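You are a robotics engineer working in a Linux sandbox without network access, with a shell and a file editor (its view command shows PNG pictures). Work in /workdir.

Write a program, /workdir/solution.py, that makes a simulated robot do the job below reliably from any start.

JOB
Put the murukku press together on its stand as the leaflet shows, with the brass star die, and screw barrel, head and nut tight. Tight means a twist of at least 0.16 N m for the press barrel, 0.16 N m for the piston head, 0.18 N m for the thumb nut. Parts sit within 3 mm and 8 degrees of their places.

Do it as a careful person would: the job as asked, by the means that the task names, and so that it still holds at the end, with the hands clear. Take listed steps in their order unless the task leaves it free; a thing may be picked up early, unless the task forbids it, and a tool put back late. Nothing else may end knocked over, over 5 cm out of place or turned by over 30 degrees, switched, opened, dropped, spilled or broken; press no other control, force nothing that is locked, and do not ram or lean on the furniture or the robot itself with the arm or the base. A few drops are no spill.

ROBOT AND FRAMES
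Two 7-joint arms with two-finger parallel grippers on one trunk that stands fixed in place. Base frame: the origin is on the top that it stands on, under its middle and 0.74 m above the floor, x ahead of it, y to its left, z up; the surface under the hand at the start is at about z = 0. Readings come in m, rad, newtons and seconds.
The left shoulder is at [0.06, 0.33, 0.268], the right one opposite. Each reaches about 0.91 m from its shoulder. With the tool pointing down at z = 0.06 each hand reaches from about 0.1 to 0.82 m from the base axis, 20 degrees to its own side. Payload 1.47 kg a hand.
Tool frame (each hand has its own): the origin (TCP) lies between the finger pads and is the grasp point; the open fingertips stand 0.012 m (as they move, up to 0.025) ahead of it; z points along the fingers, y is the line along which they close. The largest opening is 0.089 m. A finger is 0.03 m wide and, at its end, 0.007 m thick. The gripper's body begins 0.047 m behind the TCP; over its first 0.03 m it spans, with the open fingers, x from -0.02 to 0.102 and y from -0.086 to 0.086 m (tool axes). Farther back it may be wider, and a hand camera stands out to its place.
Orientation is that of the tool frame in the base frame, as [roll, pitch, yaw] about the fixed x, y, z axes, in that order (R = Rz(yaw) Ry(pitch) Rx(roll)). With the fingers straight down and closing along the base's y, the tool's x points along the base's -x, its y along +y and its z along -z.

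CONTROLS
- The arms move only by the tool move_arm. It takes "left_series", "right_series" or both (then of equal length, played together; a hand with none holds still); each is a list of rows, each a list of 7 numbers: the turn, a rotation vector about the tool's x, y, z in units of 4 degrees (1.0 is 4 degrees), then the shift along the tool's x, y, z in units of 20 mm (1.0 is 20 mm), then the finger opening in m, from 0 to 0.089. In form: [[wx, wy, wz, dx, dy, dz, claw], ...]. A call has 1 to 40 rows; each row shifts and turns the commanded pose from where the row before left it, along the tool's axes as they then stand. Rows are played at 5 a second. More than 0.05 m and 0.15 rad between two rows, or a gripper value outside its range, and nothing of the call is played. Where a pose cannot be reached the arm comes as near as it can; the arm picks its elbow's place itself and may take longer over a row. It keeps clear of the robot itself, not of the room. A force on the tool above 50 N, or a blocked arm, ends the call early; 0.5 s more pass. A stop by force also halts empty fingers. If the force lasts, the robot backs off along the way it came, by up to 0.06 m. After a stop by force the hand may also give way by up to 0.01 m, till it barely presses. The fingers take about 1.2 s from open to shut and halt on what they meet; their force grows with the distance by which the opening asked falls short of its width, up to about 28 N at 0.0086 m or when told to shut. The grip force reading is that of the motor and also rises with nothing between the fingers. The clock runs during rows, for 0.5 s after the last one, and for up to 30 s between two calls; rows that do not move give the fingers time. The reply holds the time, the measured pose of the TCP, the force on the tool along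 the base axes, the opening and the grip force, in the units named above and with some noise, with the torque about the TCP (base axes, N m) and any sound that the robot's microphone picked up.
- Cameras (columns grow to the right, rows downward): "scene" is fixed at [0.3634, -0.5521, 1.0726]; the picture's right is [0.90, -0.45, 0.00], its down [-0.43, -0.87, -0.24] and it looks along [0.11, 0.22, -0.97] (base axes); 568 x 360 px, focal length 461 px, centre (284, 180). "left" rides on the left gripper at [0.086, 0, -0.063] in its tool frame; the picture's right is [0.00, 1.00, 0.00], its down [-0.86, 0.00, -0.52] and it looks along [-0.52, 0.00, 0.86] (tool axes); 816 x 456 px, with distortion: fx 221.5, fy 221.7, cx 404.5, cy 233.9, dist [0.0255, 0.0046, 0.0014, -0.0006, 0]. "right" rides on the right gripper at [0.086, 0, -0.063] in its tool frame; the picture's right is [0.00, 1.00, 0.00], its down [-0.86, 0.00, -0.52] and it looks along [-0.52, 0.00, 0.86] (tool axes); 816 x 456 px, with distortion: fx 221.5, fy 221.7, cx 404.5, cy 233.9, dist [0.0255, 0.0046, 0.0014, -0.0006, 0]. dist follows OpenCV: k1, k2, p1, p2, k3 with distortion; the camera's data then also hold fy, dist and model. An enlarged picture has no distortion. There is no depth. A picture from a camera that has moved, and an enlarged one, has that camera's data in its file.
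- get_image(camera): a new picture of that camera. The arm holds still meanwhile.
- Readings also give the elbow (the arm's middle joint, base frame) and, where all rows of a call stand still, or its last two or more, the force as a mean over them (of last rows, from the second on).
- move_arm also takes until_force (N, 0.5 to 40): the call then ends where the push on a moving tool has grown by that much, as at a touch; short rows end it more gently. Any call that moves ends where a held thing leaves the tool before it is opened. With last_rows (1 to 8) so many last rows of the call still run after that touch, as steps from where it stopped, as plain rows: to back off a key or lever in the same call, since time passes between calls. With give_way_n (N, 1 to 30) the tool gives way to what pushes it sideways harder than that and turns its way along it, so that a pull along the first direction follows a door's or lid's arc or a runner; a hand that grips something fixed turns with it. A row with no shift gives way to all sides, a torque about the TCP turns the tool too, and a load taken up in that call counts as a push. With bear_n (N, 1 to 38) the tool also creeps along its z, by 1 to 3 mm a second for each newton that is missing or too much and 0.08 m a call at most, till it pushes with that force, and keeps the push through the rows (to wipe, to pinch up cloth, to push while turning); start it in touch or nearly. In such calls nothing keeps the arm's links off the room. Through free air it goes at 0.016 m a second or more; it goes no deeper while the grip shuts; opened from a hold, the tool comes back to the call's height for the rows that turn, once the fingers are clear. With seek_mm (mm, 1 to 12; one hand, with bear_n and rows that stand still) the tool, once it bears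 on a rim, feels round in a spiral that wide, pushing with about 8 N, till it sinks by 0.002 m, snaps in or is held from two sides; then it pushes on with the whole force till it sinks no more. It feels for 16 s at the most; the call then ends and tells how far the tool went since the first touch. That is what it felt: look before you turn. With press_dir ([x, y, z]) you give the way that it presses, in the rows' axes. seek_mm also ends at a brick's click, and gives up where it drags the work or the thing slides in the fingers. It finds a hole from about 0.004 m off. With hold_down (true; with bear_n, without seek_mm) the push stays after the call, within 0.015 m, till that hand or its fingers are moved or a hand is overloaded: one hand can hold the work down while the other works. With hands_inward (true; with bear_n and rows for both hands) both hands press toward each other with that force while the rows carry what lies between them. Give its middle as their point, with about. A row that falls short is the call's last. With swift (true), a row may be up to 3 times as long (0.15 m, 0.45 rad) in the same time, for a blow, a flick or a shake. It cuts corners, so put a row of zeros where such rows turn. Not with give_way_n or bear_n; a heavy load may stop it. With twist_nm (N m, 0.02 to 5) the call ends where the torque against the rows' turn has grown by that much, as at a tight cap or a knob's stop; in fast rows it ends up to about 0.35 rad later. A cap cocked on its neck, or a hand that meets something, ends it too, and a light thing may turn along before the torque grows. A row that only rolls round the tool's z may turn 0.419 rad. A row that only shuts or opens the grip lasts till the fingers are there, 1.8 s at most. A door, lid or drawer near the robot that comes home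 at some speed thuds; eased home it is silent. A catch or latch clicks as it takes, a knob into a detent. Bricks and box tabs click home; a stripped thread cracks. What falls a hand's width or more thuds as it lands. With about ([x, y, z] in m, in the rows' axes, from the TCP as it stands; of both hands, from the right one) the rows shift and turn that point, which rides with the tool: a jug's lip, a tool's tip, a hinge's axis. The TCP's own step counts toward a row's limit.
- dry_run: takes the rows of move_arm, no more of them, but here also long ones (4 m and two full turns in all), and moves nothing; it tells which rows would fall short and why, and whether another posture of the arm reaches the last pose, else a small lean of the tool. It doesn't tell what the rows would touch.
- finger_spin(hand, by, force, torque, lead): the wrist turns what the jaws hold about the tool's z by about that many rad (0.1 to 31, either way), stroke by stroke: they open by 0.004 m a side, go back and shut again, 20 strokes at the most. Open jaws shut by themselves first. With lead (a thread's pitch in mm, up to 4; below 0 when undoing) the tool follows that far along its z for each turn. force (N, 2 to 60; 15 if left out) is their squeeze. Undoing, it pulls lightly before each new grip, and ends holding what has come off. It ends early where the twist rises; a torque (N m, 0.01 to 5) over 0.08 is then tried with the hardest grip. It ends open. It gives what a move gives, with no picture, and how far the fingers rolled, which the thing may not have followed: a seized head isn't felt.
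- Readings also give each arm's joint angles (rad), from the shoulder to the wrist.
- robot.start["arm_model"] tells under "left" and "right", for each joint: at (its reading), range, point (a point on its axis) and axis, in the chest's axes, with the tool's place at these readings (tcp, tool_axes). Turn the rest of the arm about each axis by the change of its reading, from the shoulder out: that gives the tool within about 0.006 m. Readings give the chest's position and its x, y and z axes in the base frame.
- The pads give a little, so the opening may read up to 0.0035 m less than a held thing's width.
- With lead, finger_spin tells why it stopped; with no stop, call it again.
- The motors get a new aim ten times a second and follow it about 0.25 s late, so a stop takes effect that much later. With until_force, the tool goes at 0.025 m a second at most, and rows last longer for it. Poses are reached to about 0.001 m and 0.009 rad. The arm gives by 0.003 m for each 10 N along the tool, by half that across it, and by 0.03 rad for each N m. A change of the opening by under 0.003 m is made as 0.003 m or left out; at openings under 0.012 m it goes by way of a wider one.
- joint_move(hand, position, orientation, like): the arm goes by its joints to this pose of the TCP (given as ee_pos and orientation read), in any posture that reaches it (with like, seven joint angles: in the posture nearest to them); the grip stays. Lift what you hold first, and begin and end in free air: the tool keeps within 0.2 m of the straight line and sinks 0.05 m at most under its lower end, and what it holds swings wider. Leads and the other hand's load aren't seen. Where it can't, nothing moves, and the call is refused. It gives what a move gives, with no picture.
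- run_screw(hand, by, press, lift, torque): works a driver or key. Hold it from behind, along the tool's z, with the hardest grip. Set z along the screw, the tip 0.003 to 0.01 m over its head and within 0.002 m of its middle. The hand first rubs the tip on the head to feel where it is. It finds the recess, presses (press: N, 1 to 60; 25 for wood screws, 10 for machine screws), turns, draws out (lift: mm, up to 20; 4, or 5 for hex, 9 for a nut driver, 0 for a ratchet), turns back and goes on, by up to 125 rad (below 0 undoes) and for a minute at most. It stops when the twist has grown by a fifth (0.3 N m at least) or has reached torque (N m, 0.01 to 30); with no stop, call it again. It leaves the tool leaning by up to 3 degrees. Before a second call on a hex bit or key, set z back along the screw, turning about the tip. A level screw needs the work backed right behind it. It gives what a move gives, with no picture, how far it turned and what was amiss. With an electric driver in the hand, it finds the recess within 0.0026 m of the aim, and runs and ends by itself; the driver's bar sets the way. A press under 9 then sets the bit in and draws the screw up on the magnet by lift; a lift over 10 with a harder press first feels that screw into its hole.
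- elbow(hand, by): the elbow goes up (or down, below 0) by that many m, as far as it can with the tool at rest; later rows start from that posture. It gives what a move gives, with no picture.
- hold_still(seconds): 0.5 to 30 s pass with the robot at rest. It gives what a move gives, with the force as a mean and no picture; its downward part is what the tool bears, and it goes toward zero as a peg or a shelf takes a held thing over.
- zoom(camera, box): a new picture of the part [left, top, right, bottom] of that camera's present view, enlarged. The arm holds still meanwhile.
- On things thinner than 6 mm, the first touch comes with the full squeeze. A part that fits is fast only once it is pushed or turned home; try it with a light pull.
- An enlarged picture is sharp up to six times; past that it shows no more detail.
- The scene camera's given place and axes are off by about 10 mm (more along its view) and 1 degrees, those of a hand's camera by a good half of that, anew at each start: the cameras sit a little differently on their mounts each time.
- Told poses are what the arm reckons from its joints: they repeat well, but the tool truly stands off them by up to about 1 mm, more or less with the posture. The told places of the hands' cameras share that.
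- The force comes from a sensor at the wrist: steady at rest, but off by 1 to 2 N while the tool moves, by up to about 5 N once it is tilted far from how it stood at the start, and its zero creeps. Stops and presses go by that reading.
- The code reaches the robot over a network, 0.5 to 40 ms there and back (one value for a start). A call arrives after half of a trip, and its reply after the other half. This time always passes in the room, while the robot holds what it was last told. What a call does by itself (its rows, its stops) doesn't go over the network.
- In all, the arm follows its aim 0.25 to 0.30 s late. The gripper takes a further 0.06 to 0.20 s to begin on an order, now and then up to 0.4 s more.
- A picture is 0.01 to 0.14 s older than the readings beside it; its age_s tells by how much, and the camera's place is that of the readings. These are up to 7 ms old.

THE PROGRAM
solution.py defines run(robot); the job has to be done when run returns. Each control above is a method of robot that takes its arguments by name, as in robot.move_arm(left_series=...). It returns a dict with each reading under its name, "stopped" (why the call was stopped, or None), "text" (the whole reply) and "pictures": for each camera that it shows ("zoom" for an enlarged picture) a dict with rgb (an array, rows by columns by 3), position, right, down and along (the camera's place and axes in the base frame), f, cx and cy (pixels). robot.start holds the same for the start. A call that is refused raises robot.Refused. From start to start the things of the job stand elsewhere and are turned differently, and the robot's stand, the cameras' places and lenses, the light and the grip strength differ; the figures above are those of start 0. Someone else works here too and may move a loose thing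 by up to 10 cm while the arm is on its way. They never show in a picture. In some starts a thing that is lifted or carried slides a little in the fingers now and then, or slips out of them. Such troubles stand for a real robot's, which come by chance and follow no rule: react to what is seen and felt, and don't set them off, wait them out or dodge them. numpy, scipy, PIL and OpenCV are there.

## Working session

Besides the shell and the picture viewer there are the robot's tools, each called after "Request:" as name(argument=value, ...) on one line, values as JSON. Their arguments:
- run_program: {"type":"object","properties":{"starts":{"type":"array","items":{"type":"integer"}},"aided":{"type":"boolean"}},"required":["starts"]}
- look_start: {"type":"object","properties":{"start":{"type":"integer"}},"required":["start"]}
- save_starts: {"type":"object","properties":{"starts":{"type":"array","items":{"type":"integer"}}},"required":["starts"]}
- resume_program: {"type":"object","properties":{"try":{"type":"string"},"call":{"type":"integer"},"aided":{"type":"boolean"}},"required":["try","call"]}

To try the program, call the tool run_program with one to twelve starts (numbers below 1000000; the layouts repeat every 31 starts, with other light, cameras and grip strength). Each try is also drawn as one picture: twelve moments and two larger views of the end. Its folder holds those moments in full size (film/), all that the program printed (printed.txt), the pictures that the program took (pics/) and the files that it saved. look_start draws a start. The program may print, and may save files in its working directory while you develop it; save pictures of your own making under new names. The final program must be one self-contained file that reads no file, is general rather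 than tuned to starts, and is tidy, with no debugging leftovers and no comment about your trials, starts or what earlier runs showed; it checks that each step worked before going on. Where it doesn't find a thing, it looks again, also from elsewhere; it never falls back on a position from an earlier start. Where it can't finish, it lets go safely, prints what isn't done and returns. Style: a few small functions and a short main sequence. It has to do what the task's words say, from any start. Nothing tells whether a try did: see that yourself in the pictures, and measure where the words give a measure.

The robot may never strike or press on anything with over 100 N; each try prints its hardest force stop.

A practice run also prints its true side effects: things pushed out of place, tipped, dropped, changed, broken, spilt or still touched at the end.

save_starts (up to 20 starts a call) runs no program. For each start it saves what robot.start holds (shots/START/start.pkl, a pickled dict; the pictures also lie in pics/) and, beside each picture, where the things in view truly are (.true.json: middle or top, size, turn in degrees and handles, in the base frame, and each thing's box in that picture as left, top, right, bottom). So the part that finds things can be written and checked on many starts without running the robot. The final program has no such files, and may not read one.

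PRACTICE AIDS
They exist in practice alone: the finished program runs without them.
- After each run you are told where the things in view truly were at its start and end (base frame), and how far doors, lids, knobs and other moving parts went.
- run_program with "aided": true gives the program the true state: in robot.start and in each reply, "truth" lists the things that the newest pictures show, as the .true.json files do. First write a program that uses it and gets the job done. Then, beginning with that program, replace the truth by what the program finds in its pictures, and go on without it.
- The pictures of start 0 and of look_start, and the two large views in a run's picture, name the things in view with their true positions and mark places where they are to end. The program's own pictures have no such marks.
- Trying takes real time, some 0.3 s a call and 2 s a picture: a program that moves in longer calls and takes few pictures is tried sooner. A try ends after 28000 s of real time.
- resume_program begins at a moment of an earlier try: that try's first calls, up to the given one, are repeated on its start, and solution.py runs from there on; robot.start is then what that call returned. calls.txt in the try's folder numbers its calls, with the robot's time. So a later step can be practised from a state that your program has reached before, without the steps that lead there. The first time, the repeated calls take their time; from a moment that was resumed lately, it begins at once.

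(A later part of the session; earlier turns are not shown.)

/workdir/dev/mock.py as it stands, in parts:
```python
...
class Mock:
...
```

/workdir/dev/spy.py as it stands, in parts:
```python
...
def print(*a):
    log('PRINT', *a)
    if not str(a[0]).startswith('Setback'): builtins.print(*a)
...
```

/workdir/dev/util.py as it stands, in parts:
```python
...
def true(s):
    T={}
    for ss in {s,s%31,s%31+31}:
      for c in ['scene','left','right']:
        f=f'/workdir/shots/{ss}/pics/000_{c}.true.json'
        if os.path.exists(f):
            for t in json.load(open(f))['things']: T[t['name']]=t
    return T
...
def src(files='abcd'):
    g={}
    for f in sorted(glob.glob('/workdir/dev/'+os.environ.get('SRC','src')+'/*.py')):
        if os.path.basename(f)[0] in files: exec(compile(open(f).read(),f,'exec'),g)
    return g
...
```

View /workdir/dev/a.png

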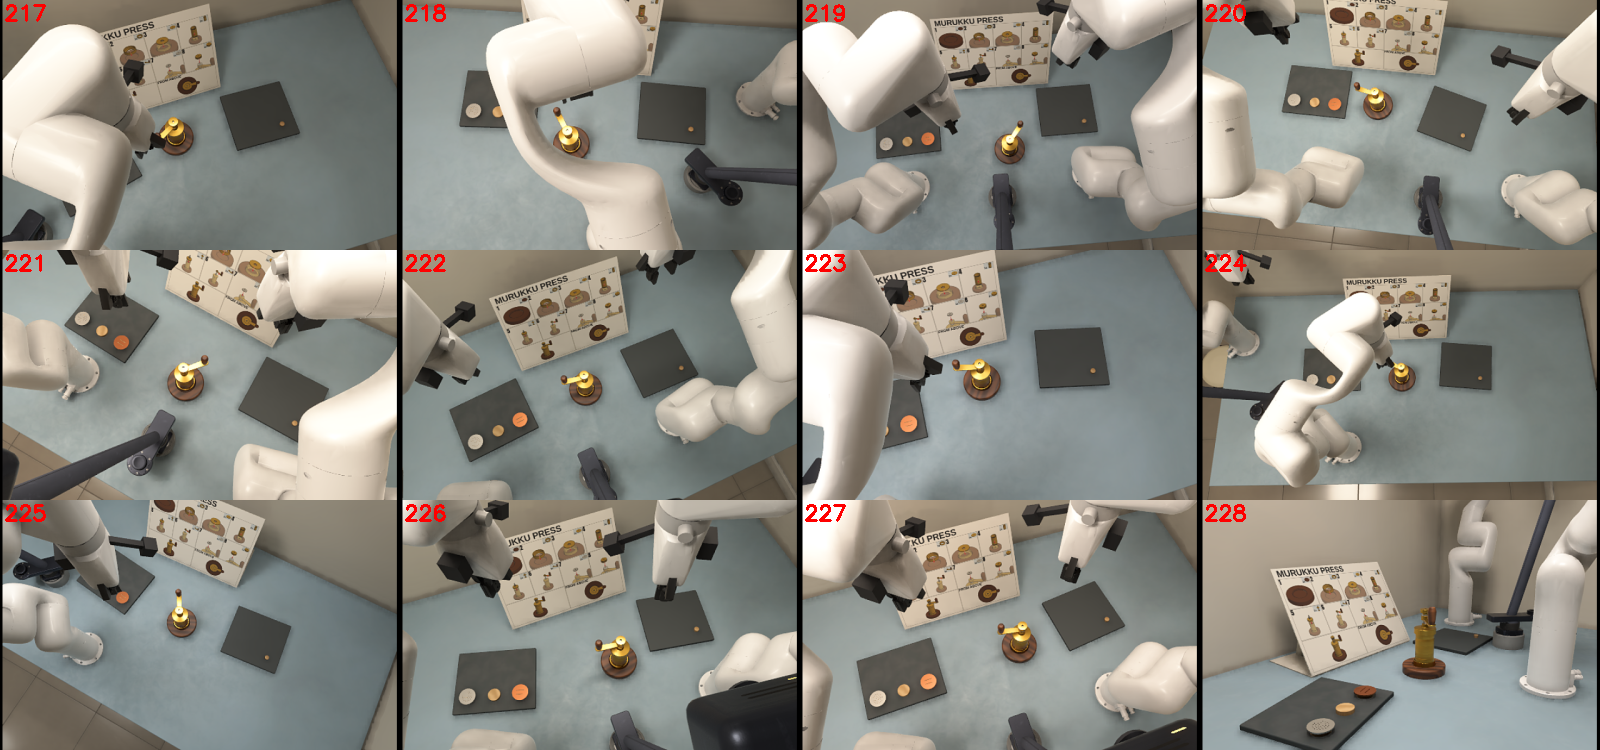

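View /workdir/dev/b.png

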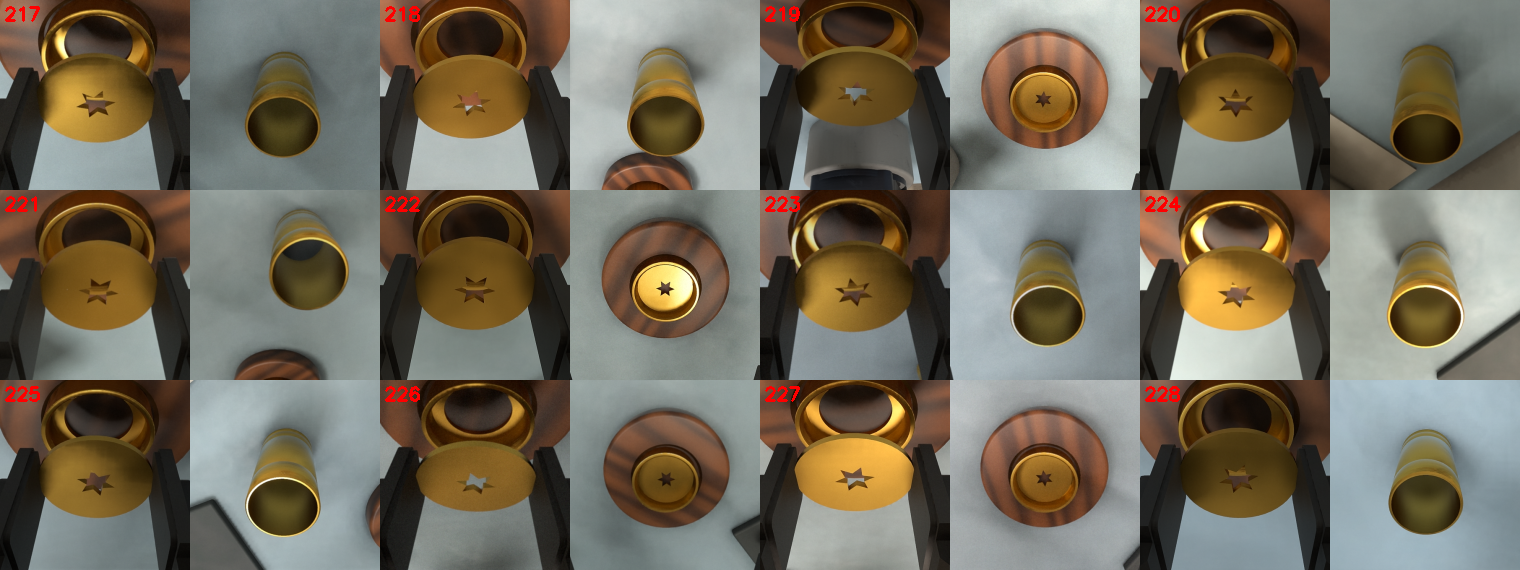

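Request:
run_program(starts=[229,230,231,232,233,234,235,236,237,238,239,240])

```text
start 229: the program ran to its end; ended at 1362 s after 762 calls; force stops 0; side effects: none; picture: runs/061_start229/film.png
truly, at the start (base frame, m): press stand middle [0.413, -0.102, 0.011], turned -91.0 degrees; die ring middle [0.515, 0.237, 0.017], turned -57.0 degrees; star die middle [0.354, 0.259, 0.022], turned -86.0 degrees; crank middle [0.355, -0.291, 0.035], turned 5.0 degrees; washer middle [0.352, -0.45, 0.023], turned -73.0 degrees; press barrel middle [0.462, 0.346, 0.037], turned -119.0 degrees; piston head middle [0.453, -0.319, 0.04], turned 106.0 degrees; thumb nut middle [0.408, -0.475, 0.019], turned 139.0 degrees; murukku press leaflet middle [0.641, -0.042, 0.133], turned -89.0 degrees; crank board middle [0.387, -0.376, 0.011], turned -73.0 degrees; ribbon die middle [0.359, 0.179, 0.022], turned -86.0 degrees; die board middle [0.404, 0.262, 0.011], turned -86.0 degrees
truly, at the end (base frame, m): press stand middle [0.416, -0.103, 0.011], turned -96.0 degrees; die ring middle [0.415, -0.102, 0.025], turned 55.0 degrees; star die middle [0.415, -0.101, 0.021], turned 17.0 degrees; crank middle [0.42, -0.071, 0.165], turned 80.0 degrees; washer middle [0.414, -0.103, 0.155], turned 179.0 degrees; press barrel middle [0.415, -0.102, 0.07], turned -169.0 degrees; piston head middle [0.415, -0.102, 0.1], turned -98.0 degrees; thumb nut middle [0.415, -0.102, 0.164], turned -109.0 degrees
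The press is put together and tight.

start 230: the program ran to its end; ended at 1369 s after 759 calls; force stops 0; side effects: none; picture: runs/061_start230/film.png
truly, at the start (base frame, m): press stand middle [0.202, -0.045, 0.011], turned -75.0 degrees; die ring middle [0.283, 0.224, 0.02], turned -179.0 degrees; star die middle [0.215, 0.22, 0.022], turned -90.0 degrees; crank middle [0.183, -0.237, 0.035], turned 93.0 degrees; washer middle [0.21, -0.39, 0.023], turned -90.0 degrees; press barrel middle [0.39, 0.211, 0.033], turned -77.0 degrees; piston head middle [0.354, -0.128, 0.028], turned -150.0 degrees; thumb nut middle [0.28, -0.423, 0.019], turned -114.0 degrees; murukku press leaflet middle [0.496, -0.018, 0.133], turned -91.0 degrees; crank board middle [0.265, -0.33, 0.011], turned -90.0 degrees; ribbon die middle [0.215, 0.14, 0.022], turned -90.0 degrees; die board middle [0.265, 0.22, 0.011], turned -90.0 degrees
truly, at the end (base frame, m): press stand middle [0.205, -0.046, 0.011], turned -81.0 degrees; die ring middle [0.204, -0.046, 0.025], turned -136.0 degrees; star die middle [0.204, -0.046, 0.021], turned -12.0 degrees; crank middle [0.203, -0.014, 0.165], turned 92.0 degrees; washer middle [0.204, -0.047, 0.155], turned -177.0 degrees; press barrel middle [0.204, -0.046, 0.07], turned -118.0 degrees; piston head middle [0.204, -0.046, 0.1], turned 94.0 degrees; thumb nut middle [0.204, -0.046, 0.164], turned 29.0 degrees
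The press is put together and tight.

start 231: the program ran to its end; ended at 2013 s after 1241 calls; force stops 0; side effects: none; picture: runs/061_start231/film.png
truly, at the start (base frame, m): press stand middle [0.2, -0.046, 0.011], turned -175.0 degrees; die ring middle [0.285, 0.203, 0.018], turned -47.0 degrees; star die middle [0.193, 0.331, 0.022], turned -87.0 degrees; crank middle [0.366, -0.402, 0.035], turned 120.0 degrees; washer middle [0.228, -0.364, 0.023], turned -92.0 degrees; press barrel middle [0.3, 0.414, 0.037], turned -124.0 degrees; piston head middle [0.363, -0.229, 0.038], turned 96.0 degrees; thumb nut middle [0.292, -0.432, 0.007], turned -91.0 degrees; murukku press leaflet middle [0.518, 0.097, 0.133], turned -84.0 degrees; crank board middle [0.285, -0.305, 0.011], turned -92.0 degrees; ribbon die middle [0.197, 0.251, 0.022], turned -87.0 degrees
truly, at the end (base frame, m): press stand middle [0.203, -0.046, 0.011], turned -178.0 degrees; die ring middle [0.203, -0.045, 0.025], turned -157.0 degrees; crank middle [0.221, -0.072, 0.165], turned -57.0 degrees; washer middle [0.204, -0.045, 0.155], turned 26.0 degrees; press barrel middle [0.203, -0.045, 0.07], turned 7.0 degrees; piston head middle [0.203, -0.045, 0.1], turned -55.0 degrees; thumb nut middle [0.203, -0.045, 0.164], turned -141.0 degrees
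Setback: the right arm was stopped: stopped in row 5 (right hand): the held thing left the tool; the commanded pose is now the measured one.
Setback: the right arm was stopped: stopped in row 5 (right hand): the held thing left the tool; the commanded pose is now the measured one.
Setback: the right arm was stopped: stopped in row 10 (right hand): the held thing left the tool; the commanded pose is now the measured one.
Setback: the right arm was stopped: stopped in row 4 (right hand): the held thing left the tool; the commanded pose is now the measured one.
Setback: the left arm was stopped: stopped in row 6 (left hand): the held thing left the tool; the commanded pose is now the measured one.
Setback: the right arm was stopped: stopped in row 7 (right hand): the held thing left the tool; the commanded pose is now the measured one.
Setback: the crank has been moved.
Setback: the right arm was stopped: stopped in row 4 (right hand): the held thing left the tool; the commanded pose is now the measured one.
The press is put together and tight.

start 232: the program ran to its end; ended at 1340 s after 779 calls; force stops 0; side effects: none; picture: runs/061_start232/film.png
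truly, at the start (base frame, m): press stand middle [0.176, -0.03, 0.011], turned 25.0 degrees; die ring middle [0.311, 0.315, 0.02], turned 112.0 degrees; star die middle [0.232, 0.324, 0.022], turned -95.0 degrees; crank middle [0.218, -0.222, 0.035], turned 4.0 degrees; washer middle [0.254, -0.343, 0.023], turned -90.0 degrees; press barrel middle [0.373, 0.405, 0.037], turned 158.0 degrees; piston head middle [0.399, -0.266, 0.04], turned 173.0 degrees; thumb nut middle [0.28, -0.387, 0.019], turned 29.0 degrees; murukku press leaflet middle [0.539, 0.025, 0.133], turned -89.0 degrees; crank board middle [0.309, -0.283, 0.011], turned -90.0 degrees; ribbon die middle [0.226, 0.244, 0.022], turned -95.0 degrees; die board middle [0.282, 0.32, 0.011], turned -95.0 degrees
truly, at the end (base frame, m): press stand middle [0.176, -0.03, 0.011], turned 22.0 degrees; die ring middle [0.176, -0.029, 0.025], turned -50.0 degrees; star die middle [0.175, -0.03, 0.021], turned 149.0 degrees; crank middle [0.199, -0.052, 0.165], turned -44.0 degrees; washer middle [0.176, -0.029, 0.155], turned -117.0 degrees; press barrel middle [0.176, -0.029, 0.07], turned -27.0 degrees; piston head middle [0.176, -0.03, 0.1], turned 139.0 degrees; thumb nut middle [0.176, -0.03, 0.164], turned -139.0 degrees
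The press is put together and tight.

start 233: the program ran to its end; ended at 1487 s after 866 calls; force stops 0; side effects: none; picture: runs/061_start233/film.png
truly, at the start (base frame, m): press stand middle [0.182, -0.019, 0.011], turned 108.0 degrees; die ring middle [0.321, 0.182, 0.019], turned -135.0 degrees; star die middle [0.208, 0.293, 0.022], turned -80.0 degrees; crank middle [0.336, -0.31, 0.035], turned -10.0 degrees; washer middle [0.261, -0.367, 0.023], turned -85.0 degrees; press barrel middle [0.327, 0.374, 0.037], turned -73.0 degrees; piston head middle [0.249, -0.114, 0.028], turned -21.0 degrees; thumb nut middle [0.347, -0.424, 0.007], turned 17.0 degrees; murukku press leaflet middle [0.547, 0.024, 0.133], turned -89.0 degrees; crank board middle [0.311, -0.302, 0.011], turned -85.0 degrees; ribbon die middle [0.222, 0.214, 0.022], turned -80.0 degrees; die board middle [0.257, 0.302, 0.011], turned -80.0 degrees
truly, at the end (base frame, m): press stand middle [0.182, -0.02, 0.011], turned 105.0 degrees; die ring middle [0.181, -0.019, 0.025], turned 128.0 degrees; star die middle [0.181, -0.02, 0.021], turned -142.0 degrees; crank middle [0.199, -0.046, 0.165], turned -56.0 degrees; washer middle [0.181, -0.018, 0.155], turned -1.0 degrees; press barrel middle [0.181, -0.019, 0.07], turned -48.0 degrees; piston head middle [0.181, -0.019, 0.1], turned -54.0 degrees; thumb nut middle [0.181, -0.019, 0.164], turned -92.0 degrees
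Setback: the right arm was stopped: stopped in row 6 (right hand): the held thing left the tool; the commanded pose is now the measured one.
Setback: the right arm was stopped: stopped in row 10 (right hand): the held thing left the tool; the commanded pose is now the measured one.
The press is put together and tight.

start 234: the program ran to its end; ended at 1312 s after 781 calls; force stops 0; side effects: none; picture: runs/061_start234/film.png
truly, at the start (base frame, m): press stand middle [0.325, 0.23, 0.011], turned 52.0 degrees; die ring middle [0.346, 0.382, 0.02], turned -88.0 degrees; star die middle [0.253, 0.475, 0.022], turned -88.0 degrees; crank middle [0.358, -0.289, 0.023], turned 146.0 degrees; washer middle [0.297, -0.209, 0.023], turned -91.0 degrees; press barrel middle [0.35, 0.559, 0.037], turned -96.0 degrees; piston head middle [0.276, -0.091, 0.038], turned 168.0 degrees; thumb nut middle [0.373, -0.154, 0.019], turned 40.0 degrees; murukku press leaflet middle [0.59, 0.181, 0.133], turned -93.0 degrees; ribbon die middle [0.255, 0.395, 0.022], turned -88.0 degrees; die board middle [0.303, 0.477, 0.011], turned -88.0 degrees; crank board middle [0.354, -0.151, 0.011], turned -91.0 degrees; sev die middle [0.25, 0.555, 0.022], turned -88.0 degrees
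truly, at the end (base frame, m): press stand middle [0.325, 0.233, 0.011], turned 50.0 degrees; die ring middle [0.326, 0.233, 0.025], turned -180.0 degrees; star die middle [0.326, 0.233, 0.021], turned 158.0 degrees; crank middle [0.334, 0.202, 0.165], turned -74.0 degrees; washer middle [0.326, 0.233, 0.155], turned -148.0 degrees; press barrel middle [0.326, 0.233, 0.07], turned -132.0 degrees; piston head middle [0.326, 0.233, 0.1], turned -162.0 degrees; thumb nut middle [0.326, 0.233, 0.164], turned -2.0 degrees
Setback: the barrel has been moved.
The press is put together and tight.

start 235: the program ran to its end; ended at 1328 s after 719 calls; force stops 0; side effects: none; picture: runs/061_start235/film.png
truly, at the start (base frame, m): press stand middle [0.296, 0.214, 0.011], turned -162.0 degrees; die ring middle [0.459, 0.483, 0.02], turned -139.0 degrees; star die middle [0.31, 0.473, 0.022], turned -91.0 degrees; crank middle [0.305, -0.053, 0.035], turned -29.0 degrees; washer middle [0.299, -0.189, 0.023], turned -95.0 degrees; press barrel middle [0.435, 0.567, 0.037], turned -159.0 degrees; piston head middle [0.44, -0.029, 0.038], turned 97.0 degrees; thumb nut middle [0.368, -0.242, 0.019], turned 13.0 degrees; murukku press leaflet middle [0.587, 0.158, 0.133], turned -91.0 degrees; ribbon die middle [0.31, 0.393, 0.022], turned -91.0 degrees; die board middle [0.36, 0.473, 0.011], turned -91.0 degrees; sev die middle [0.311, 0.553, 0.022], turned -91.0 degrees; crank board middle [0.358, -0.134, 0.011], turned -95.0 degrees
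truly, at the end (base frame, m): press stand middle [0.293, 0.213, 0.011], turned -170.0 degrees; die ring middle [0.292, 0.213, 0.025], turned 178.0 degrees; star die middle [0.292, 0.212, 0.021], turned -152.0 degrees; crank middle [0.275, 0.239, 0.165], turned 123.0 degrees; washer middle [0.292, 0.212, 0.155], turned -128.0 degrees; press barrel middle [0.292, 0.213, 0.07], turned 151.0 degrees; piston head middle [0.292, 0.213, 0.1], turned -146.0 degrees; thumb nut middle [0.292, 0.213, 0.164], turned 31.0 degrees
The press is put together and tight.

start 236: the program ran to its end; ended at 1265 s after 705 calls; force stops 0; side effects: none; picture: runs/061_start236/film.png
truly, at the start (base frame, m): press stand middle [0.484, -0.339, 0.011], turned -157.0 degrees; die ring middle [0.357, -0.128, 0.02], turned -10.0 degrees; star die middle [0.219, -0.142, 0.022], turned -29.0 degrees; crank middle [0.565, -0.473, 0.035], turned -1.0 degrees; washer middle [0.704, -0.543, 0.023], turned -44.0 degrees; press barrel middle [0.251, -0.019, 0.037], turned -67.0 degrees; piston head middle [0.836, -0.492, 0.03], turned -50.0 degrees; thumb nut middle [0.713, -0.464, 0.019], turned -63.0 degrees; murukku press leaflet middle [0.667, -0.104, 0.133], turned -46.0 degrees; ribbon die middle [0.289, -0.181, 0.022], turned -29.0 degrees; die board middle [0.243, -0.099, 0.011], turned -29.0 degrees; sev die middle [0.149, -0.103, 0.022], turned -29.0 degrees; crank board middle [0.699, -0.462, 0.011], turned -44.0 degrees
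truly, at the end (base frame, m): press stand middle [0.487, -0.339, 0.011], turned -162.0 degrees; die ring middle [0.486, -0.339, 0.025], turned 93.0 degrees; crank middle [0.476, -0.308, 0.165], turned 108.0 degrees; washer middle [0.485, -0.339, 0.155], turned 49.0 degrees; press barrel middle [0.486, -0.339, 0.07], turned 6.0 degrees; piston head middle [0.486, -0.339, 0.1], turned 110.0 degrees; thumb nut middle [0.486, -0.339, 0.164], turned 41.0 degrees
The press is put together and tight.

start 237: the program ran to its end; ended at 1647 s after 1254 calls; force stops 0; side effects: none; picture: runs/061_start237/film.png
truly, at the start (base frame, m): press stand middle [0.314, 0.121, 0.011], turned 150.0 degrees; die ring middle [0.515, 0.338, 0.02], turned 141.0 degrees; star die middle [0.519, 0.425, 0.022], turned -163.0 degrees; crank middle [0.13, -0.085, 0.035], turned -144.0 degrees; washer middle [0.081, -0.067, 0.023], turned -135.0 degrees; press barrel middle [0.629, 0.342, 0.037], turned -21.0 degrees; piston head middle [0.264, -0.068, 0.04], turned -153.0 degrees; thumb nut middle [0.126, -0.183, 0.019], turned -105.0 degrees; murukku press leaflet middle [0.534, -0.01, 0.133], turned -135.0 degrees; ribbon die middle [0.443, 0.401, 0.022], turned -163.0 degrees; die board middle [0.534, 0.377, 0.011], turned -163.0 degrees; sev die middle [0.596, 0.449, 0.022], turned -163.0 degrees; crank board middle [0.162, -0.064, 0.011], turned -135.0 degrees
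truly, at the end (base frame, m): press stand middle [0.32, 0.119, 0.011], turned 144.0 degrees; die ring middle [0.319, 0.118, 0.025], turned -155.0 degrees; star die middle [0.319, 0.119, 0.021], turned -118.0 degrees; crank middle [0.289, 0.108, 0.165], turned -161.0 degrees; washer middle [0.32, 0.118, 0.155], turned -144.0 degrees; press barrel middle [0.319, 0.118, 0.07], turned 55.0 degrees; piston head middle [0.319, 0.118, 0.1], turned -69.0 degrees; thumb nut middle [0.319, 0.118, 0.164], turned -18.0 degrees
Setback: the left hand cannot get over the press.
Setback: the left hand cannot get over the press.
Setback: the left hand cannot get over the press.
Setback: the left hand cannot get over the press.
Setback: the left hand cannot get over the press.
Setback: the fingers have missed the nut.
The press is put together and tight.

start 238: the program ran to its end; ended at 1174 s after 642 calls; force stops 0; side effects: none; picture: runs/061_start238/film.png
truly, at the start (base frame, m): press stand middle [0.41, -0.227, 0.011], turned -98.0 degrees; die ring middle [0.313, -0.047, 0.02], turned -43.0 degrees; crank middle [0.727, -0.477, 0.035], turned 62.0 degrees; washer middle [0.63, -0.49, 0.023], turned -51.0 degrees; press barrel middle [0.273, 0.099, 0.037], turned -109.0 degrees; piston head middle [0.534, -0.374, 0.04], turned -24.0 degrees; thumb nut middle [0.692, -0.379, 0.019], turned 21.0 degrees; murukku press leaflet middle [0.584, -0.029, 0.133], turned -46.0 degrees; ribbon die middle [0.23, -0.067, 0.022], turned -45.0 degrees; die board middle [0.209, 0.025, 0.011], turned -45.0 degrees; crank board middle [0.634, -0.408, 0.011], turned -51.0 degrees
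truly, at the end (base frame, m): press stand middle [0.412, -0.225, 0.011], turned -102.0 degrees; die ring middle [0.411, -0.225, 0.025], turned 88.0 degrees; crank middle [0.401, -0.194, 0.165], turned 107.0 degrees; washer middle [0.41, -0.225, 0.155], turned -147.0 degrees; press barrel middle [0.411, -0.225, 0.07], turned 4.0 degrees; piston head middle [0.411, -0.225, 0.1], turned -161.0 degrees; thumb nut middle [0.411, -0.225, 0.164], turned 152.0 degrees
The press is put together and tight.

start 239: the program ran to its end; ended at 1075 s after 643 calls; force stops 0; side effects: none; picture: runs/061_start239/film.png
truly, at the start (base frame, m): press stand middle [0.191, -0.025, 0.011], turned 115.0 degrees; die ring middle [0.355, 0.268, 0.02], turned -36.0 degrees; star die middle [0.206, 0.276, 0.022], turned -89.0 degrees; washer middle [0.21, -0.39, 0.023], turned -90.0 degrees; press barrel middle [0.29, 0.379, 0.037], turned -119.0 degrees; piston head middle [0.327, -0.22, 0.03], turned 17.0 degrees; thumb nut middle [0.186, -0.321, 0.019], turned 168.0 degrees; murukku press leaflet middle [0.494, -0.061, 0.133], turned -91.0 degrees; crank board middle [0.265, -0.33, 0.011], turned -90.0 degrees; ribbon die middle [0.208, 0.196, 0.022], turned -89.0 degrees; die board middle [0.256, 0.277, 0.011], turned -89.0 degrees; sev die middle [0.204, 0.356, 0.022], turned -89.0 degrees
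truly, at the end (base frame, m): press stand middle [0.191, -0.024, 0.011], turned 113.0 degrees; die ring middle [0.19, -0.023, 0.025], turned -125.0 degrees; star die middle [0.191, -0.023, 0.021], turned -109.0 degrees; crank middle [0.173, -0.054, 0.163], turned -115.0 degrees; washer middle [0.211, -0.098, 0.002], turned 127.0 degrees; press barrel middle [0.19, -0.023, 0.07], turned 161.0 degrees; piston head middle [0.19, -0.023, 0.1], turned -116.0 degrees; thumb nut middle [0.186, -0.321, 0.019], turned 168.0 degrees
Setback: the right arm was stopped: stopped in row 8 (right hand): the held thing left the tool; the commanded pose is now the measured one.
Setback: the washer is out of reach.
Setback: the washer is out of reach.
Setback: the washer is out of reach.
Setback: the washer is out of reach.
Setback: the washer is out of reach.
Setback: the washer is out of reach.
Setback: the washer is out of reach.
Not done: washer on the stud, nut screwed on

start 240: the program ran to its end; ended at 1419 s after 833 calls; force stops 0; side effects: none; picture: runs/061_start240/film.png
truly, at the start (base frame, m): press stand middle [0.175, -0.019, 0.011], turned -116.0 degrees; die ring middle [0.314, 0.272, 0.02], turned -59.0 degrees; star die middle [0.232, 0.311, 0.022], turned -92.0 degrees; crank middle [0.25, -0.219, 0.035], turned 19.0 degrees; washer middle [0.241, -0.341, 0.023], turned -88.0 degrees; press barrel middle [0.348, 0.426, 0.037], turned -125.0 degrees; piston head middle [0.325, -0.303, 0.04], turned 71.0 degrees; thumb nut middle [0.315, -0.398, 0.012], turned 23.0 degrees; murukku press leaflet middle [0.536, -0.04, 0.133], turned -86.0 degrees; ribbon die middle [0.23, 0.231, 0.022], turned -92.0 degrees; die board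 middle [0.282, 0.309, 0.011], turned -92.0 degrees; crank board middle [0.294, -0.279, 0.011], turned -88.0 degrees
truly, at the end (base frame, m): press stand middle [0.173, -0.017, 0.011], turned -119.0 degrees; die ring middle [0.172, -0.017, 0.025], turned -131.0 degrees; star die middle [0.173, -0.017, 0.021], turned 166.0 degrees; crank middle [0.193, 0.007, 0.165], turned 49.0 degrees; washer middle [0.172, -0.017, 0.155], turned -34.0 degrees; press barrel middle [0.173, -0.017, 0.07], turned -104.0 degrees; piston head middle [0.173, -0.017, 0.1], turned 50.0 degrees; thumb nut middle [0.173, -0.017, 0.164], turned 25.0 degrees
Setback: the barrel has been moved.
Setback: the right arm was stopped: stopped in row 4 (right hand): the held thing left the tool; the commanded pose is now the measured one.
Setback: the right arm was stopped: stopped in row 4 (right hand): the held thing left the tool; the commanded pose is now the measured one.
Setback: the right arm was stopped: stopped in row 6 (right hand): the held thing left the tool; the commanded pose is now the measured one.
Setback: the right arm was stopped: stopped in row 9 (right hand): the held thing left the tool; the commanded pose is now the measured one.
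The press is put together and tight.
```

View /workdir/runs/061_start239/film.png

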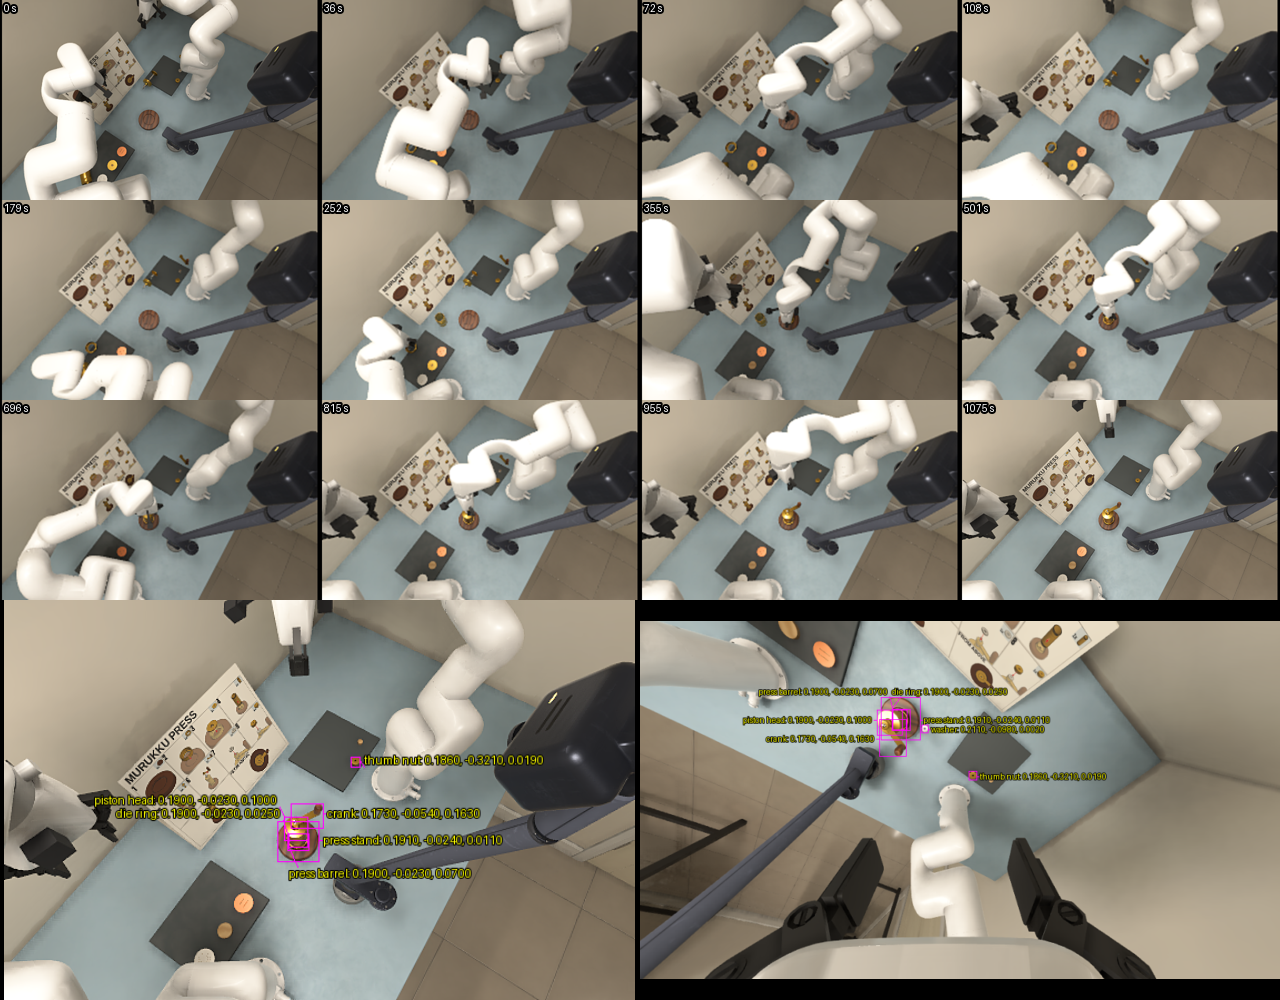

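```bash
cd /workdir; cat dev/t14.py; cat dev/mock.py; tail -50 runs/061_start239/calls.txt | tr '\n' ';'; ls runs/061_start239/pics | tail -24 | grep png
```

```text
"""Planning check of the whole job on the kinematic mock, perception replaced by truth."""
from mock import *
import time, traceback
def trial(s,verbose=False):
    g=src('abcdefghijk'); G=type('G',(),g); pose,turn,Z,X,Y,apply=g['pose'],g['turn'],g['Z'],g['X'],g['Y'],g['apply']
    T=true(s); robot=Mock(g,s); out=[]
    for d in glob.glob('/workdir/runs/02[35]_start%d'%s): T=dict(pickle.load(open(d+'/shots.pkl','rb'))[-1]['truth'],**T)
    def tp(thing):
        t=T[NAMES[thing.name]]; R=turn(np.radians(t['yaw'])*Z)@turn(np.radians(t['tilt'])*X)
        f=pose(t['centre'],R)@pose(-thing.middle); low=apply(f,thing.corners)[:,2].min()
        if t['tilt']<3 or low<0: f[2,3]+=min((h-low for h in g['LEVELS']),key=abs)
        if thing.name in FLIP: f=f@pose(thing.height*Z,turn(np.pi*X))
        return f
    def identify(world,thing,*a):
        if thing.pose is not None: return True
        if NAMES[thing.name] in T: thing.pose=tp(thing); return True
    def spot(world,*a): world.stack[0].pose=tp(world.stack[0]); return True
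    def map_table(world,views):
        for b,n in zip(world.boards,('die board','crank board')): b.pose=pose(T[n]['centre'][:2]+[0],turn(np.radians(T[n]['yaw'])*Z)) if n in T else None
        world.bare=world.on_bench(apply(world.leaflet.pose,g['box'](np.arange(-.55,.55,.01),np.arange(-.42,-.1,.01),[0])))
    g.update(identify=identify,spot_stand=spot,map_table=map_table,settle=lambda th,st,v,o:(st,1.0),fit=lambda th,st,*a,**k:(st,1.0),fit_mounting=lambda *a:1.0,fit_stack=lambda w,v:(w.stack[0].pose[:3,3].copy(),)*2)
    g['mistaken']=lambda *a:False; g['check_thread']=lambda *a:None
    A=g['Arm']; bp=g['best_place']; g['best_place']=lambda v,m,f,st,an:(f[0],1) if st==0 else bp(v,m,f,st,an)
    def feel(self,goal,force=4,stride=.001):
        who=sys._getframe(1).f_code.co_name
        up=0 if force==6 else {'seat':0 if force==2 else .004,'touch_rim':.008,'feel_top':.008,'drop_die':.006,'tighten_under_palm':.005,'put_down':.012,'pick':.005}.get(who,0)
        self.move(g['shifted'](goal,up*Z),stride=.01); return up>0
    def shut_on(self,width): self.claw=0.0; robot.held[self.side]=width; self.grip(0); return True
    grip0=A.grip
    def grip(self,claw):
        if claw>0: robot.held[self.side]=0
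        grip0(self,claw)
    roll0=A.roll
    def roll(self,angle,step=.41,wait=0,**o):
        roll0(self,angle,step,wait,**o); return 'twist_nm' in o
    A.feel,A.shut_on,A.grip,A.roll=feel,shut_on,grip,roll
    def wrap(name,show):
        f=g[name]
        def w(*a,**k):
            r=f(*a,**k); out.append(show(r,*a))
            if verbose: print(out[-1])
            return r
        g[name]=w
    wrap('pick',lambda r,w,a,t,d:'%s%s%s%s'%(t.name[:2],a.side[0].upper(),'' if d else '*','(%.0f)'%np.degrees(g['slant'](a.aim)) if r else '!'))
    wrap('come_to_turn',lambda r,*a:'s%.1f'%r[2]); wrap('stop_steadying',lambda r,w,h:'help(%.0f%s)'%(np.degrees(g['slant'](h.aim)),'u' if h.aim[2,0]>0 else 'd'))
    g['print']=lambda *a:out.append('['+a[0]+']') if 'put together' not in a[0] else None
    if os.environ.get('STEPS'): g['STEPS']=g['STEPS'][:int(os.environ['STEPS'])]
    if HOOK: HOOK(g,robot)
    t0=time.time()
    try: g['run'](robot)
    except Exception: traceback.print_exc()
    print(s,' '.join(out),'t=%.0f calls %d pics %d dry %d/%d cpu %.0f'%(robot.t,robot.calls,robot.pics,robot.dryfail,robot.dry,time.time()-t0),flush=True)
HOOK=None; FLIP=os.environ.get('FLIP','').split(',')
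if __name__=='__main__':
  for s in map(int,sys.argv[1:]): trial(s)
"""Kinematic stand-in for the robot: no physics, no pictures."""
from util import *
class Mock:
    class Refused(Exception): pass
    def __init__(s, g, start):
        s.g=g; s.start=load(start); s.t=0; s.calls=0; s.pics=0; s.dry=0; s.dryfail=0
        R=g['Rotation']; chest=g['pose'](s.start['chest position'],np.transpose(s.start['chest axes']))
        s.ch={k:g['Chain'](s.start['arm_model'][k],chest) for k in('left','right')}
        s.P={k:g['pose'](s.start[k+'_ee_pos'],R.from_euler('xyz',s.start[k+'_orientation']).as_matrix()) for k in s.ch}
        s.q={k:np.array(s.start[k+'_joint angles']) for k in s.ch}; s.w={k:0.089 for k in s.ch}
        s.mount={k:g['inverse'](s.P[k])@g['pose'](p['position'],np.c_[p['right'],p['down'],p['along']]) for k,p in s.start['pictures'].items() if k in s.ch}
        s.held={}; s.track=[]
    def ik(s,side,q,G):
        g=s.g; ch=s.ch[side]; q=q.copy()
        for _ in range(30):
            F,pv,ax=ch.forward(q[None]); F,pv,ax=F[0],pv[0],ax[0]
            m=np.r_[G[:3,3]-F[:3,3],0.2*g['turn_vector'](G[:3,:3]@F[:3,:3].T)]
            if np.linalg.norm(m)<2e-4: return q,True
            J=np.c_[np.cross(ax,F[:3,3]-pv),0.2*ax]; W=J*np.array([1,1,.2,1,.5,1,1])[:,None]
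            st=W@np.linalg.solve(J.T@W+2e-4*np.eye(6),m)
            N=np.eye(7)-W@np.linalg.solve(J.T@W+2e-4*np.eye(6),J.T)
            q=np.clip(q+st/max(1,abs(st).max()/.4)+N@(np.array([0,0,-.15,0,0,0,0])*q),ch.limits[:,0]+.02,ch.limits[:,1]-.02)
        return q,np.linalg.norm(m)<2e-3
    def body(s,side,q,P):
        pv=s.ch[side].forward(q[None])[1][0]
        return np.vstack([np.linspace(pv[1],pv[3],6),np.linspace(pv[3],pv[5],6),np.linspace(P[:3,3],s.g['apply'](P,[0,0,-.3]),6)])
    def sim(s,side,rows,long=False):
        g=s.g; P=s.P[side].copy(); q=s.q[side]; why=None; o='left' if side=='right' else 'right'; B=s.body(o,s.q[o],s.P[o]); path=[]
        if not 1<=len(rows)<=40: raise s.Refused('rows %d'%len(rows))
        for i,r in enumerate(rows):
            w=np.radians(4)*np.array(r[:3]); d=0.02*np.array(r[3:6])
            if not long and (np.linalg.norm(d)>.05 or (np.linalg.norm(w)>.15 and (np.linalg.norm(w[:2])>1e-3 or abs(w[2])>.419))): raise s.Refused('long row')
            n=int(max(1,np.ceil(np.linalg.norm(d)/.05),np.ceil(np.linalg.norm(w)/.3)))
            for k in range(1,n+1):
                Q=P@g['pose'](d*k/n,g['turn'](w*k/n)); q,ok=s.ik(side,q,Q)
                if not ok: why=why or 'limits row %d q=%s'%(i,q.round(1))
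                A=s.body(side,q,Q)
                if np.linalg.norm(A[:,None]-B,axis=2).min()<0.06: why=why or 'other arm'
                path.append((Q,q))
            P=Q
        return P,q,why,path
    def reply(s,**k):
        r=dict(stopped=None,text='',time=s.t,pictures={})
        for a in s.ch:
            r.update({a+'_ee_pos':s.P[a][:3,3].copy(),a+'_orientation':s.g['Rotation'].from_matrix(s.P[a][:3,:3]).as_euler('xyz'),a+'_joint angles':s.q[a],a+'_gripper_width':s.w[a],a+'_gripper_force':0,a+'_ft_force':np.zeros(3),a+'_torque':np.zeros(3),a+'_elbow':s.ch[a].forward(s.q[a][None])[1][0,3]})
        r.update(k); s.calls+=1; return r
    def move_arm(s,**k):
        side='left' if 'left_series' in k else 'right'; rows=k[side+'_series']
        P,q,why,path=s.sim(side,rows)
        if why: print('   MOCK falls short',side,why,P[:3,3])
        s.track+=[(side,)+p for p in path]
        s.P[side],s.q[side]=P,q; s.w[side]=max(rows[-1][6],s.held.get(side,0)); s.t+=.2*len(rows)+.5
        return s.reply()
    def dry_run(s,**k):
        side='left' if 'left_series' in k else 'right'; why=s.sim(side,k[side+'_series'],True)[2]; s.dry+=1; s.dryfail+=bool(why)
        return s.reply(text='would fall short '+why if why else 'ok')
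    def elbow(s,hand,by): print('elbow',hand,by); return s.reply()
    def hold_still(s,seconds): s.t+=seconds; return s.reply()
    def pic(s,camera):
        p=dict(s.start['pictures'][camera]); s.pics+=1; p['rgb']=p['rgb'][:8,:8]; p.pop('dist',0)
        if camera in s.ch:
            C=s.P[camera]@s.mount[camera]; p.update(position=C[:3,3],right=C[:3,0],down=C[:3,1],along=C[:3,2])
        return p
    def get_image(s,camera): return s.reply(pictures={camera:s.pic(camera)})
    def zoom(s,camera,box): return s.reply(pictures={'zoom':s.pic(camera)})
594 987.3 s move_arm;595 989.4 s dry_run;596 991.0 s move_arm;597 991.0 s zoom;598 991.3 s dry_run;599 993.8 s move_arm;600 995.8 s move_arm;601 995.8 s zoom;602 1002.3 s move_arm;603 1003.6 s move_arm;604 1006.0 s dry_run;605 1007.4 s move_arm;606 1007.4 s zoom;607 1007.7 s dry_run;608 1010.3 s move_arm;609 1012.2 s move_arm;610 1012.3 s zoom;611 1019.4 s move_arm;612 1020.8 s move_arm;613 1023.1 s dry_run;614 1024.5 s move_arm;615 1025.2 s move_arm;616 1025.3 s zoom;617 1025.6 s dry_run;618 1028.2 s move_arm;619 1030.1 s move_arm;620 1030.1 s zoom;621 1036.6 s move_arm;622 1037.9 s move_arm;623 1040.0 s dry_run;624 1041.5 s move_arm;625 1041.5 s zoom;626 1041.7 s dry_run;627 1044.3 s move_arm;628 1046.2 s move_arm;629 1046.3 s zoom;630 1052.6 s move_arm;631 1054.1 s move_arm;632 1055.9 s dry_run;633 1057.4 s move_arm;634 1057.4 s zoom;635 1057.6 s dry_run;636 1060.2 s move_arm;637 1062.2 s move_arm;638 1062.2 s zoom;639 1069.6 s move_arm;640 1070.9 s move_arm;641 1071.0 s dry_run;642 1073.0 s move_arm;643 1074.5 s move_arm;640_zoom.png
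646_zoom.png
651_zoom.png
655_zoom.png
661_zoom.png
665_zoom.png
671_zoom.png
675_zoom.png
680_zoom.png
684_zoom.png
689_zoom.png
694_zoom.png
```

```bash
cd /workdir/dev; cat util.py | head -30; cat > t61.py <<'EOF'
from mock import *
import time
def setup(layout, stand, crank_yaw, upto='crank'):
    g = src('abcdefghijk'); pose, turn, Z = g['pose'], g['turn'], g['Z']
    T = true(layout); robot = Mock(g, layout); w = g['World'](robot)
    t = T['murukku press leaflet']
    return g, T, robot, w
if __name__ == '__main__':
    g, T, robot, w = setup(22, None, None)
    for k, v in T.items(): print(k, v['centre'], v['yaw'])
EOF
python t61.py; sed -n 1,208p src/g_find.py | grep -n "leaflet" 
```

```text
import json,pickle,numpy as np,cv2,sys,os
from PIL import Image
sys.path.insert(0,'/workdir/dev')
np.set_printoptions(precision=4,suppress=True,linewidth=160)
def load(s):
    d=pickle.load(open(f'/workdir/shots/{s}/start.pkl','rb'))
    if 'pictures' not in d: d['pictures']={c:d[c] for c in('scene','left','right')}
    return d
def true(s):
    T={}
    for ss in {s,s%31,s%31+31}:
      for c in ['scene','left','right']:
        f=f'/workdir/shots/{ss}/pics/000_{c}.true.json'
        if os.path.exists(f):
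            for t in json.load(open(f))['things']: T[t['name']]=t
    return T
def proj(pic,P):
    d=np.asarray(P)-pic['position']; z=d@pic['along']
    x=(d@pic['right'])/z; y=(d@pic['down'])/z
    if 'dist' in pic:
        k1,k2,p1,p2,_=pic['dist']; r=x*x+y*y; g=1+k1*r+k2*r*r
        x,y=x*g+2*p1*x*y+p2*(r+2*x*x),y*g+p1*(r+2*y*y)+2*p2*x*y
    return np.stack([pic['cx']+pic['f']*x,pic['cy']+pic.get('fy',pic['f'])*y],-1)
def loadpic(path):
    d=json.load(open(path.replace('.png','.json')))
    d={k:(np.array(v) if isinstance(v,list) else v) for k,v in d.items()}
    d['rgb']=np.array(Image.open(path).convert('RGB')); return d
def grid(ims,cols,out,maxw=1900):
    w=max(i.shape[1] for i in ims);h=max(i.shape[0] for i in ims); rows=-(-len(ims)//cols)
    M=np.zeros((h*rows,w*cols,3),np.uint8)
press stand [0.191, -0.025, 0.011] 115.0
die ring [0.355, 0.268, 0.02] -36.0
star die [0.206, 0.276, 0.022] -89.0
press barrel [0.29, 0.379, 0.037] -119.0
piston head [0.327, -0.22, 0.03] 17.0
thumb nut [0.186, -0.321, 0.019] 168.0
murukku press leaflet [0.494, -0.061, 0.133] -91.0
crank board [0.265, -0.33, 0.011] -90.0
49:def leaflet_marks():
50:    """The leaflet's brown drawings, the paper round them and along its rim, and the table before it."""
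60:def find_leaflet(views):
65:    return best_place(views, leaflet_marks(), frames[facing & ahead], 0.025, 8)
```

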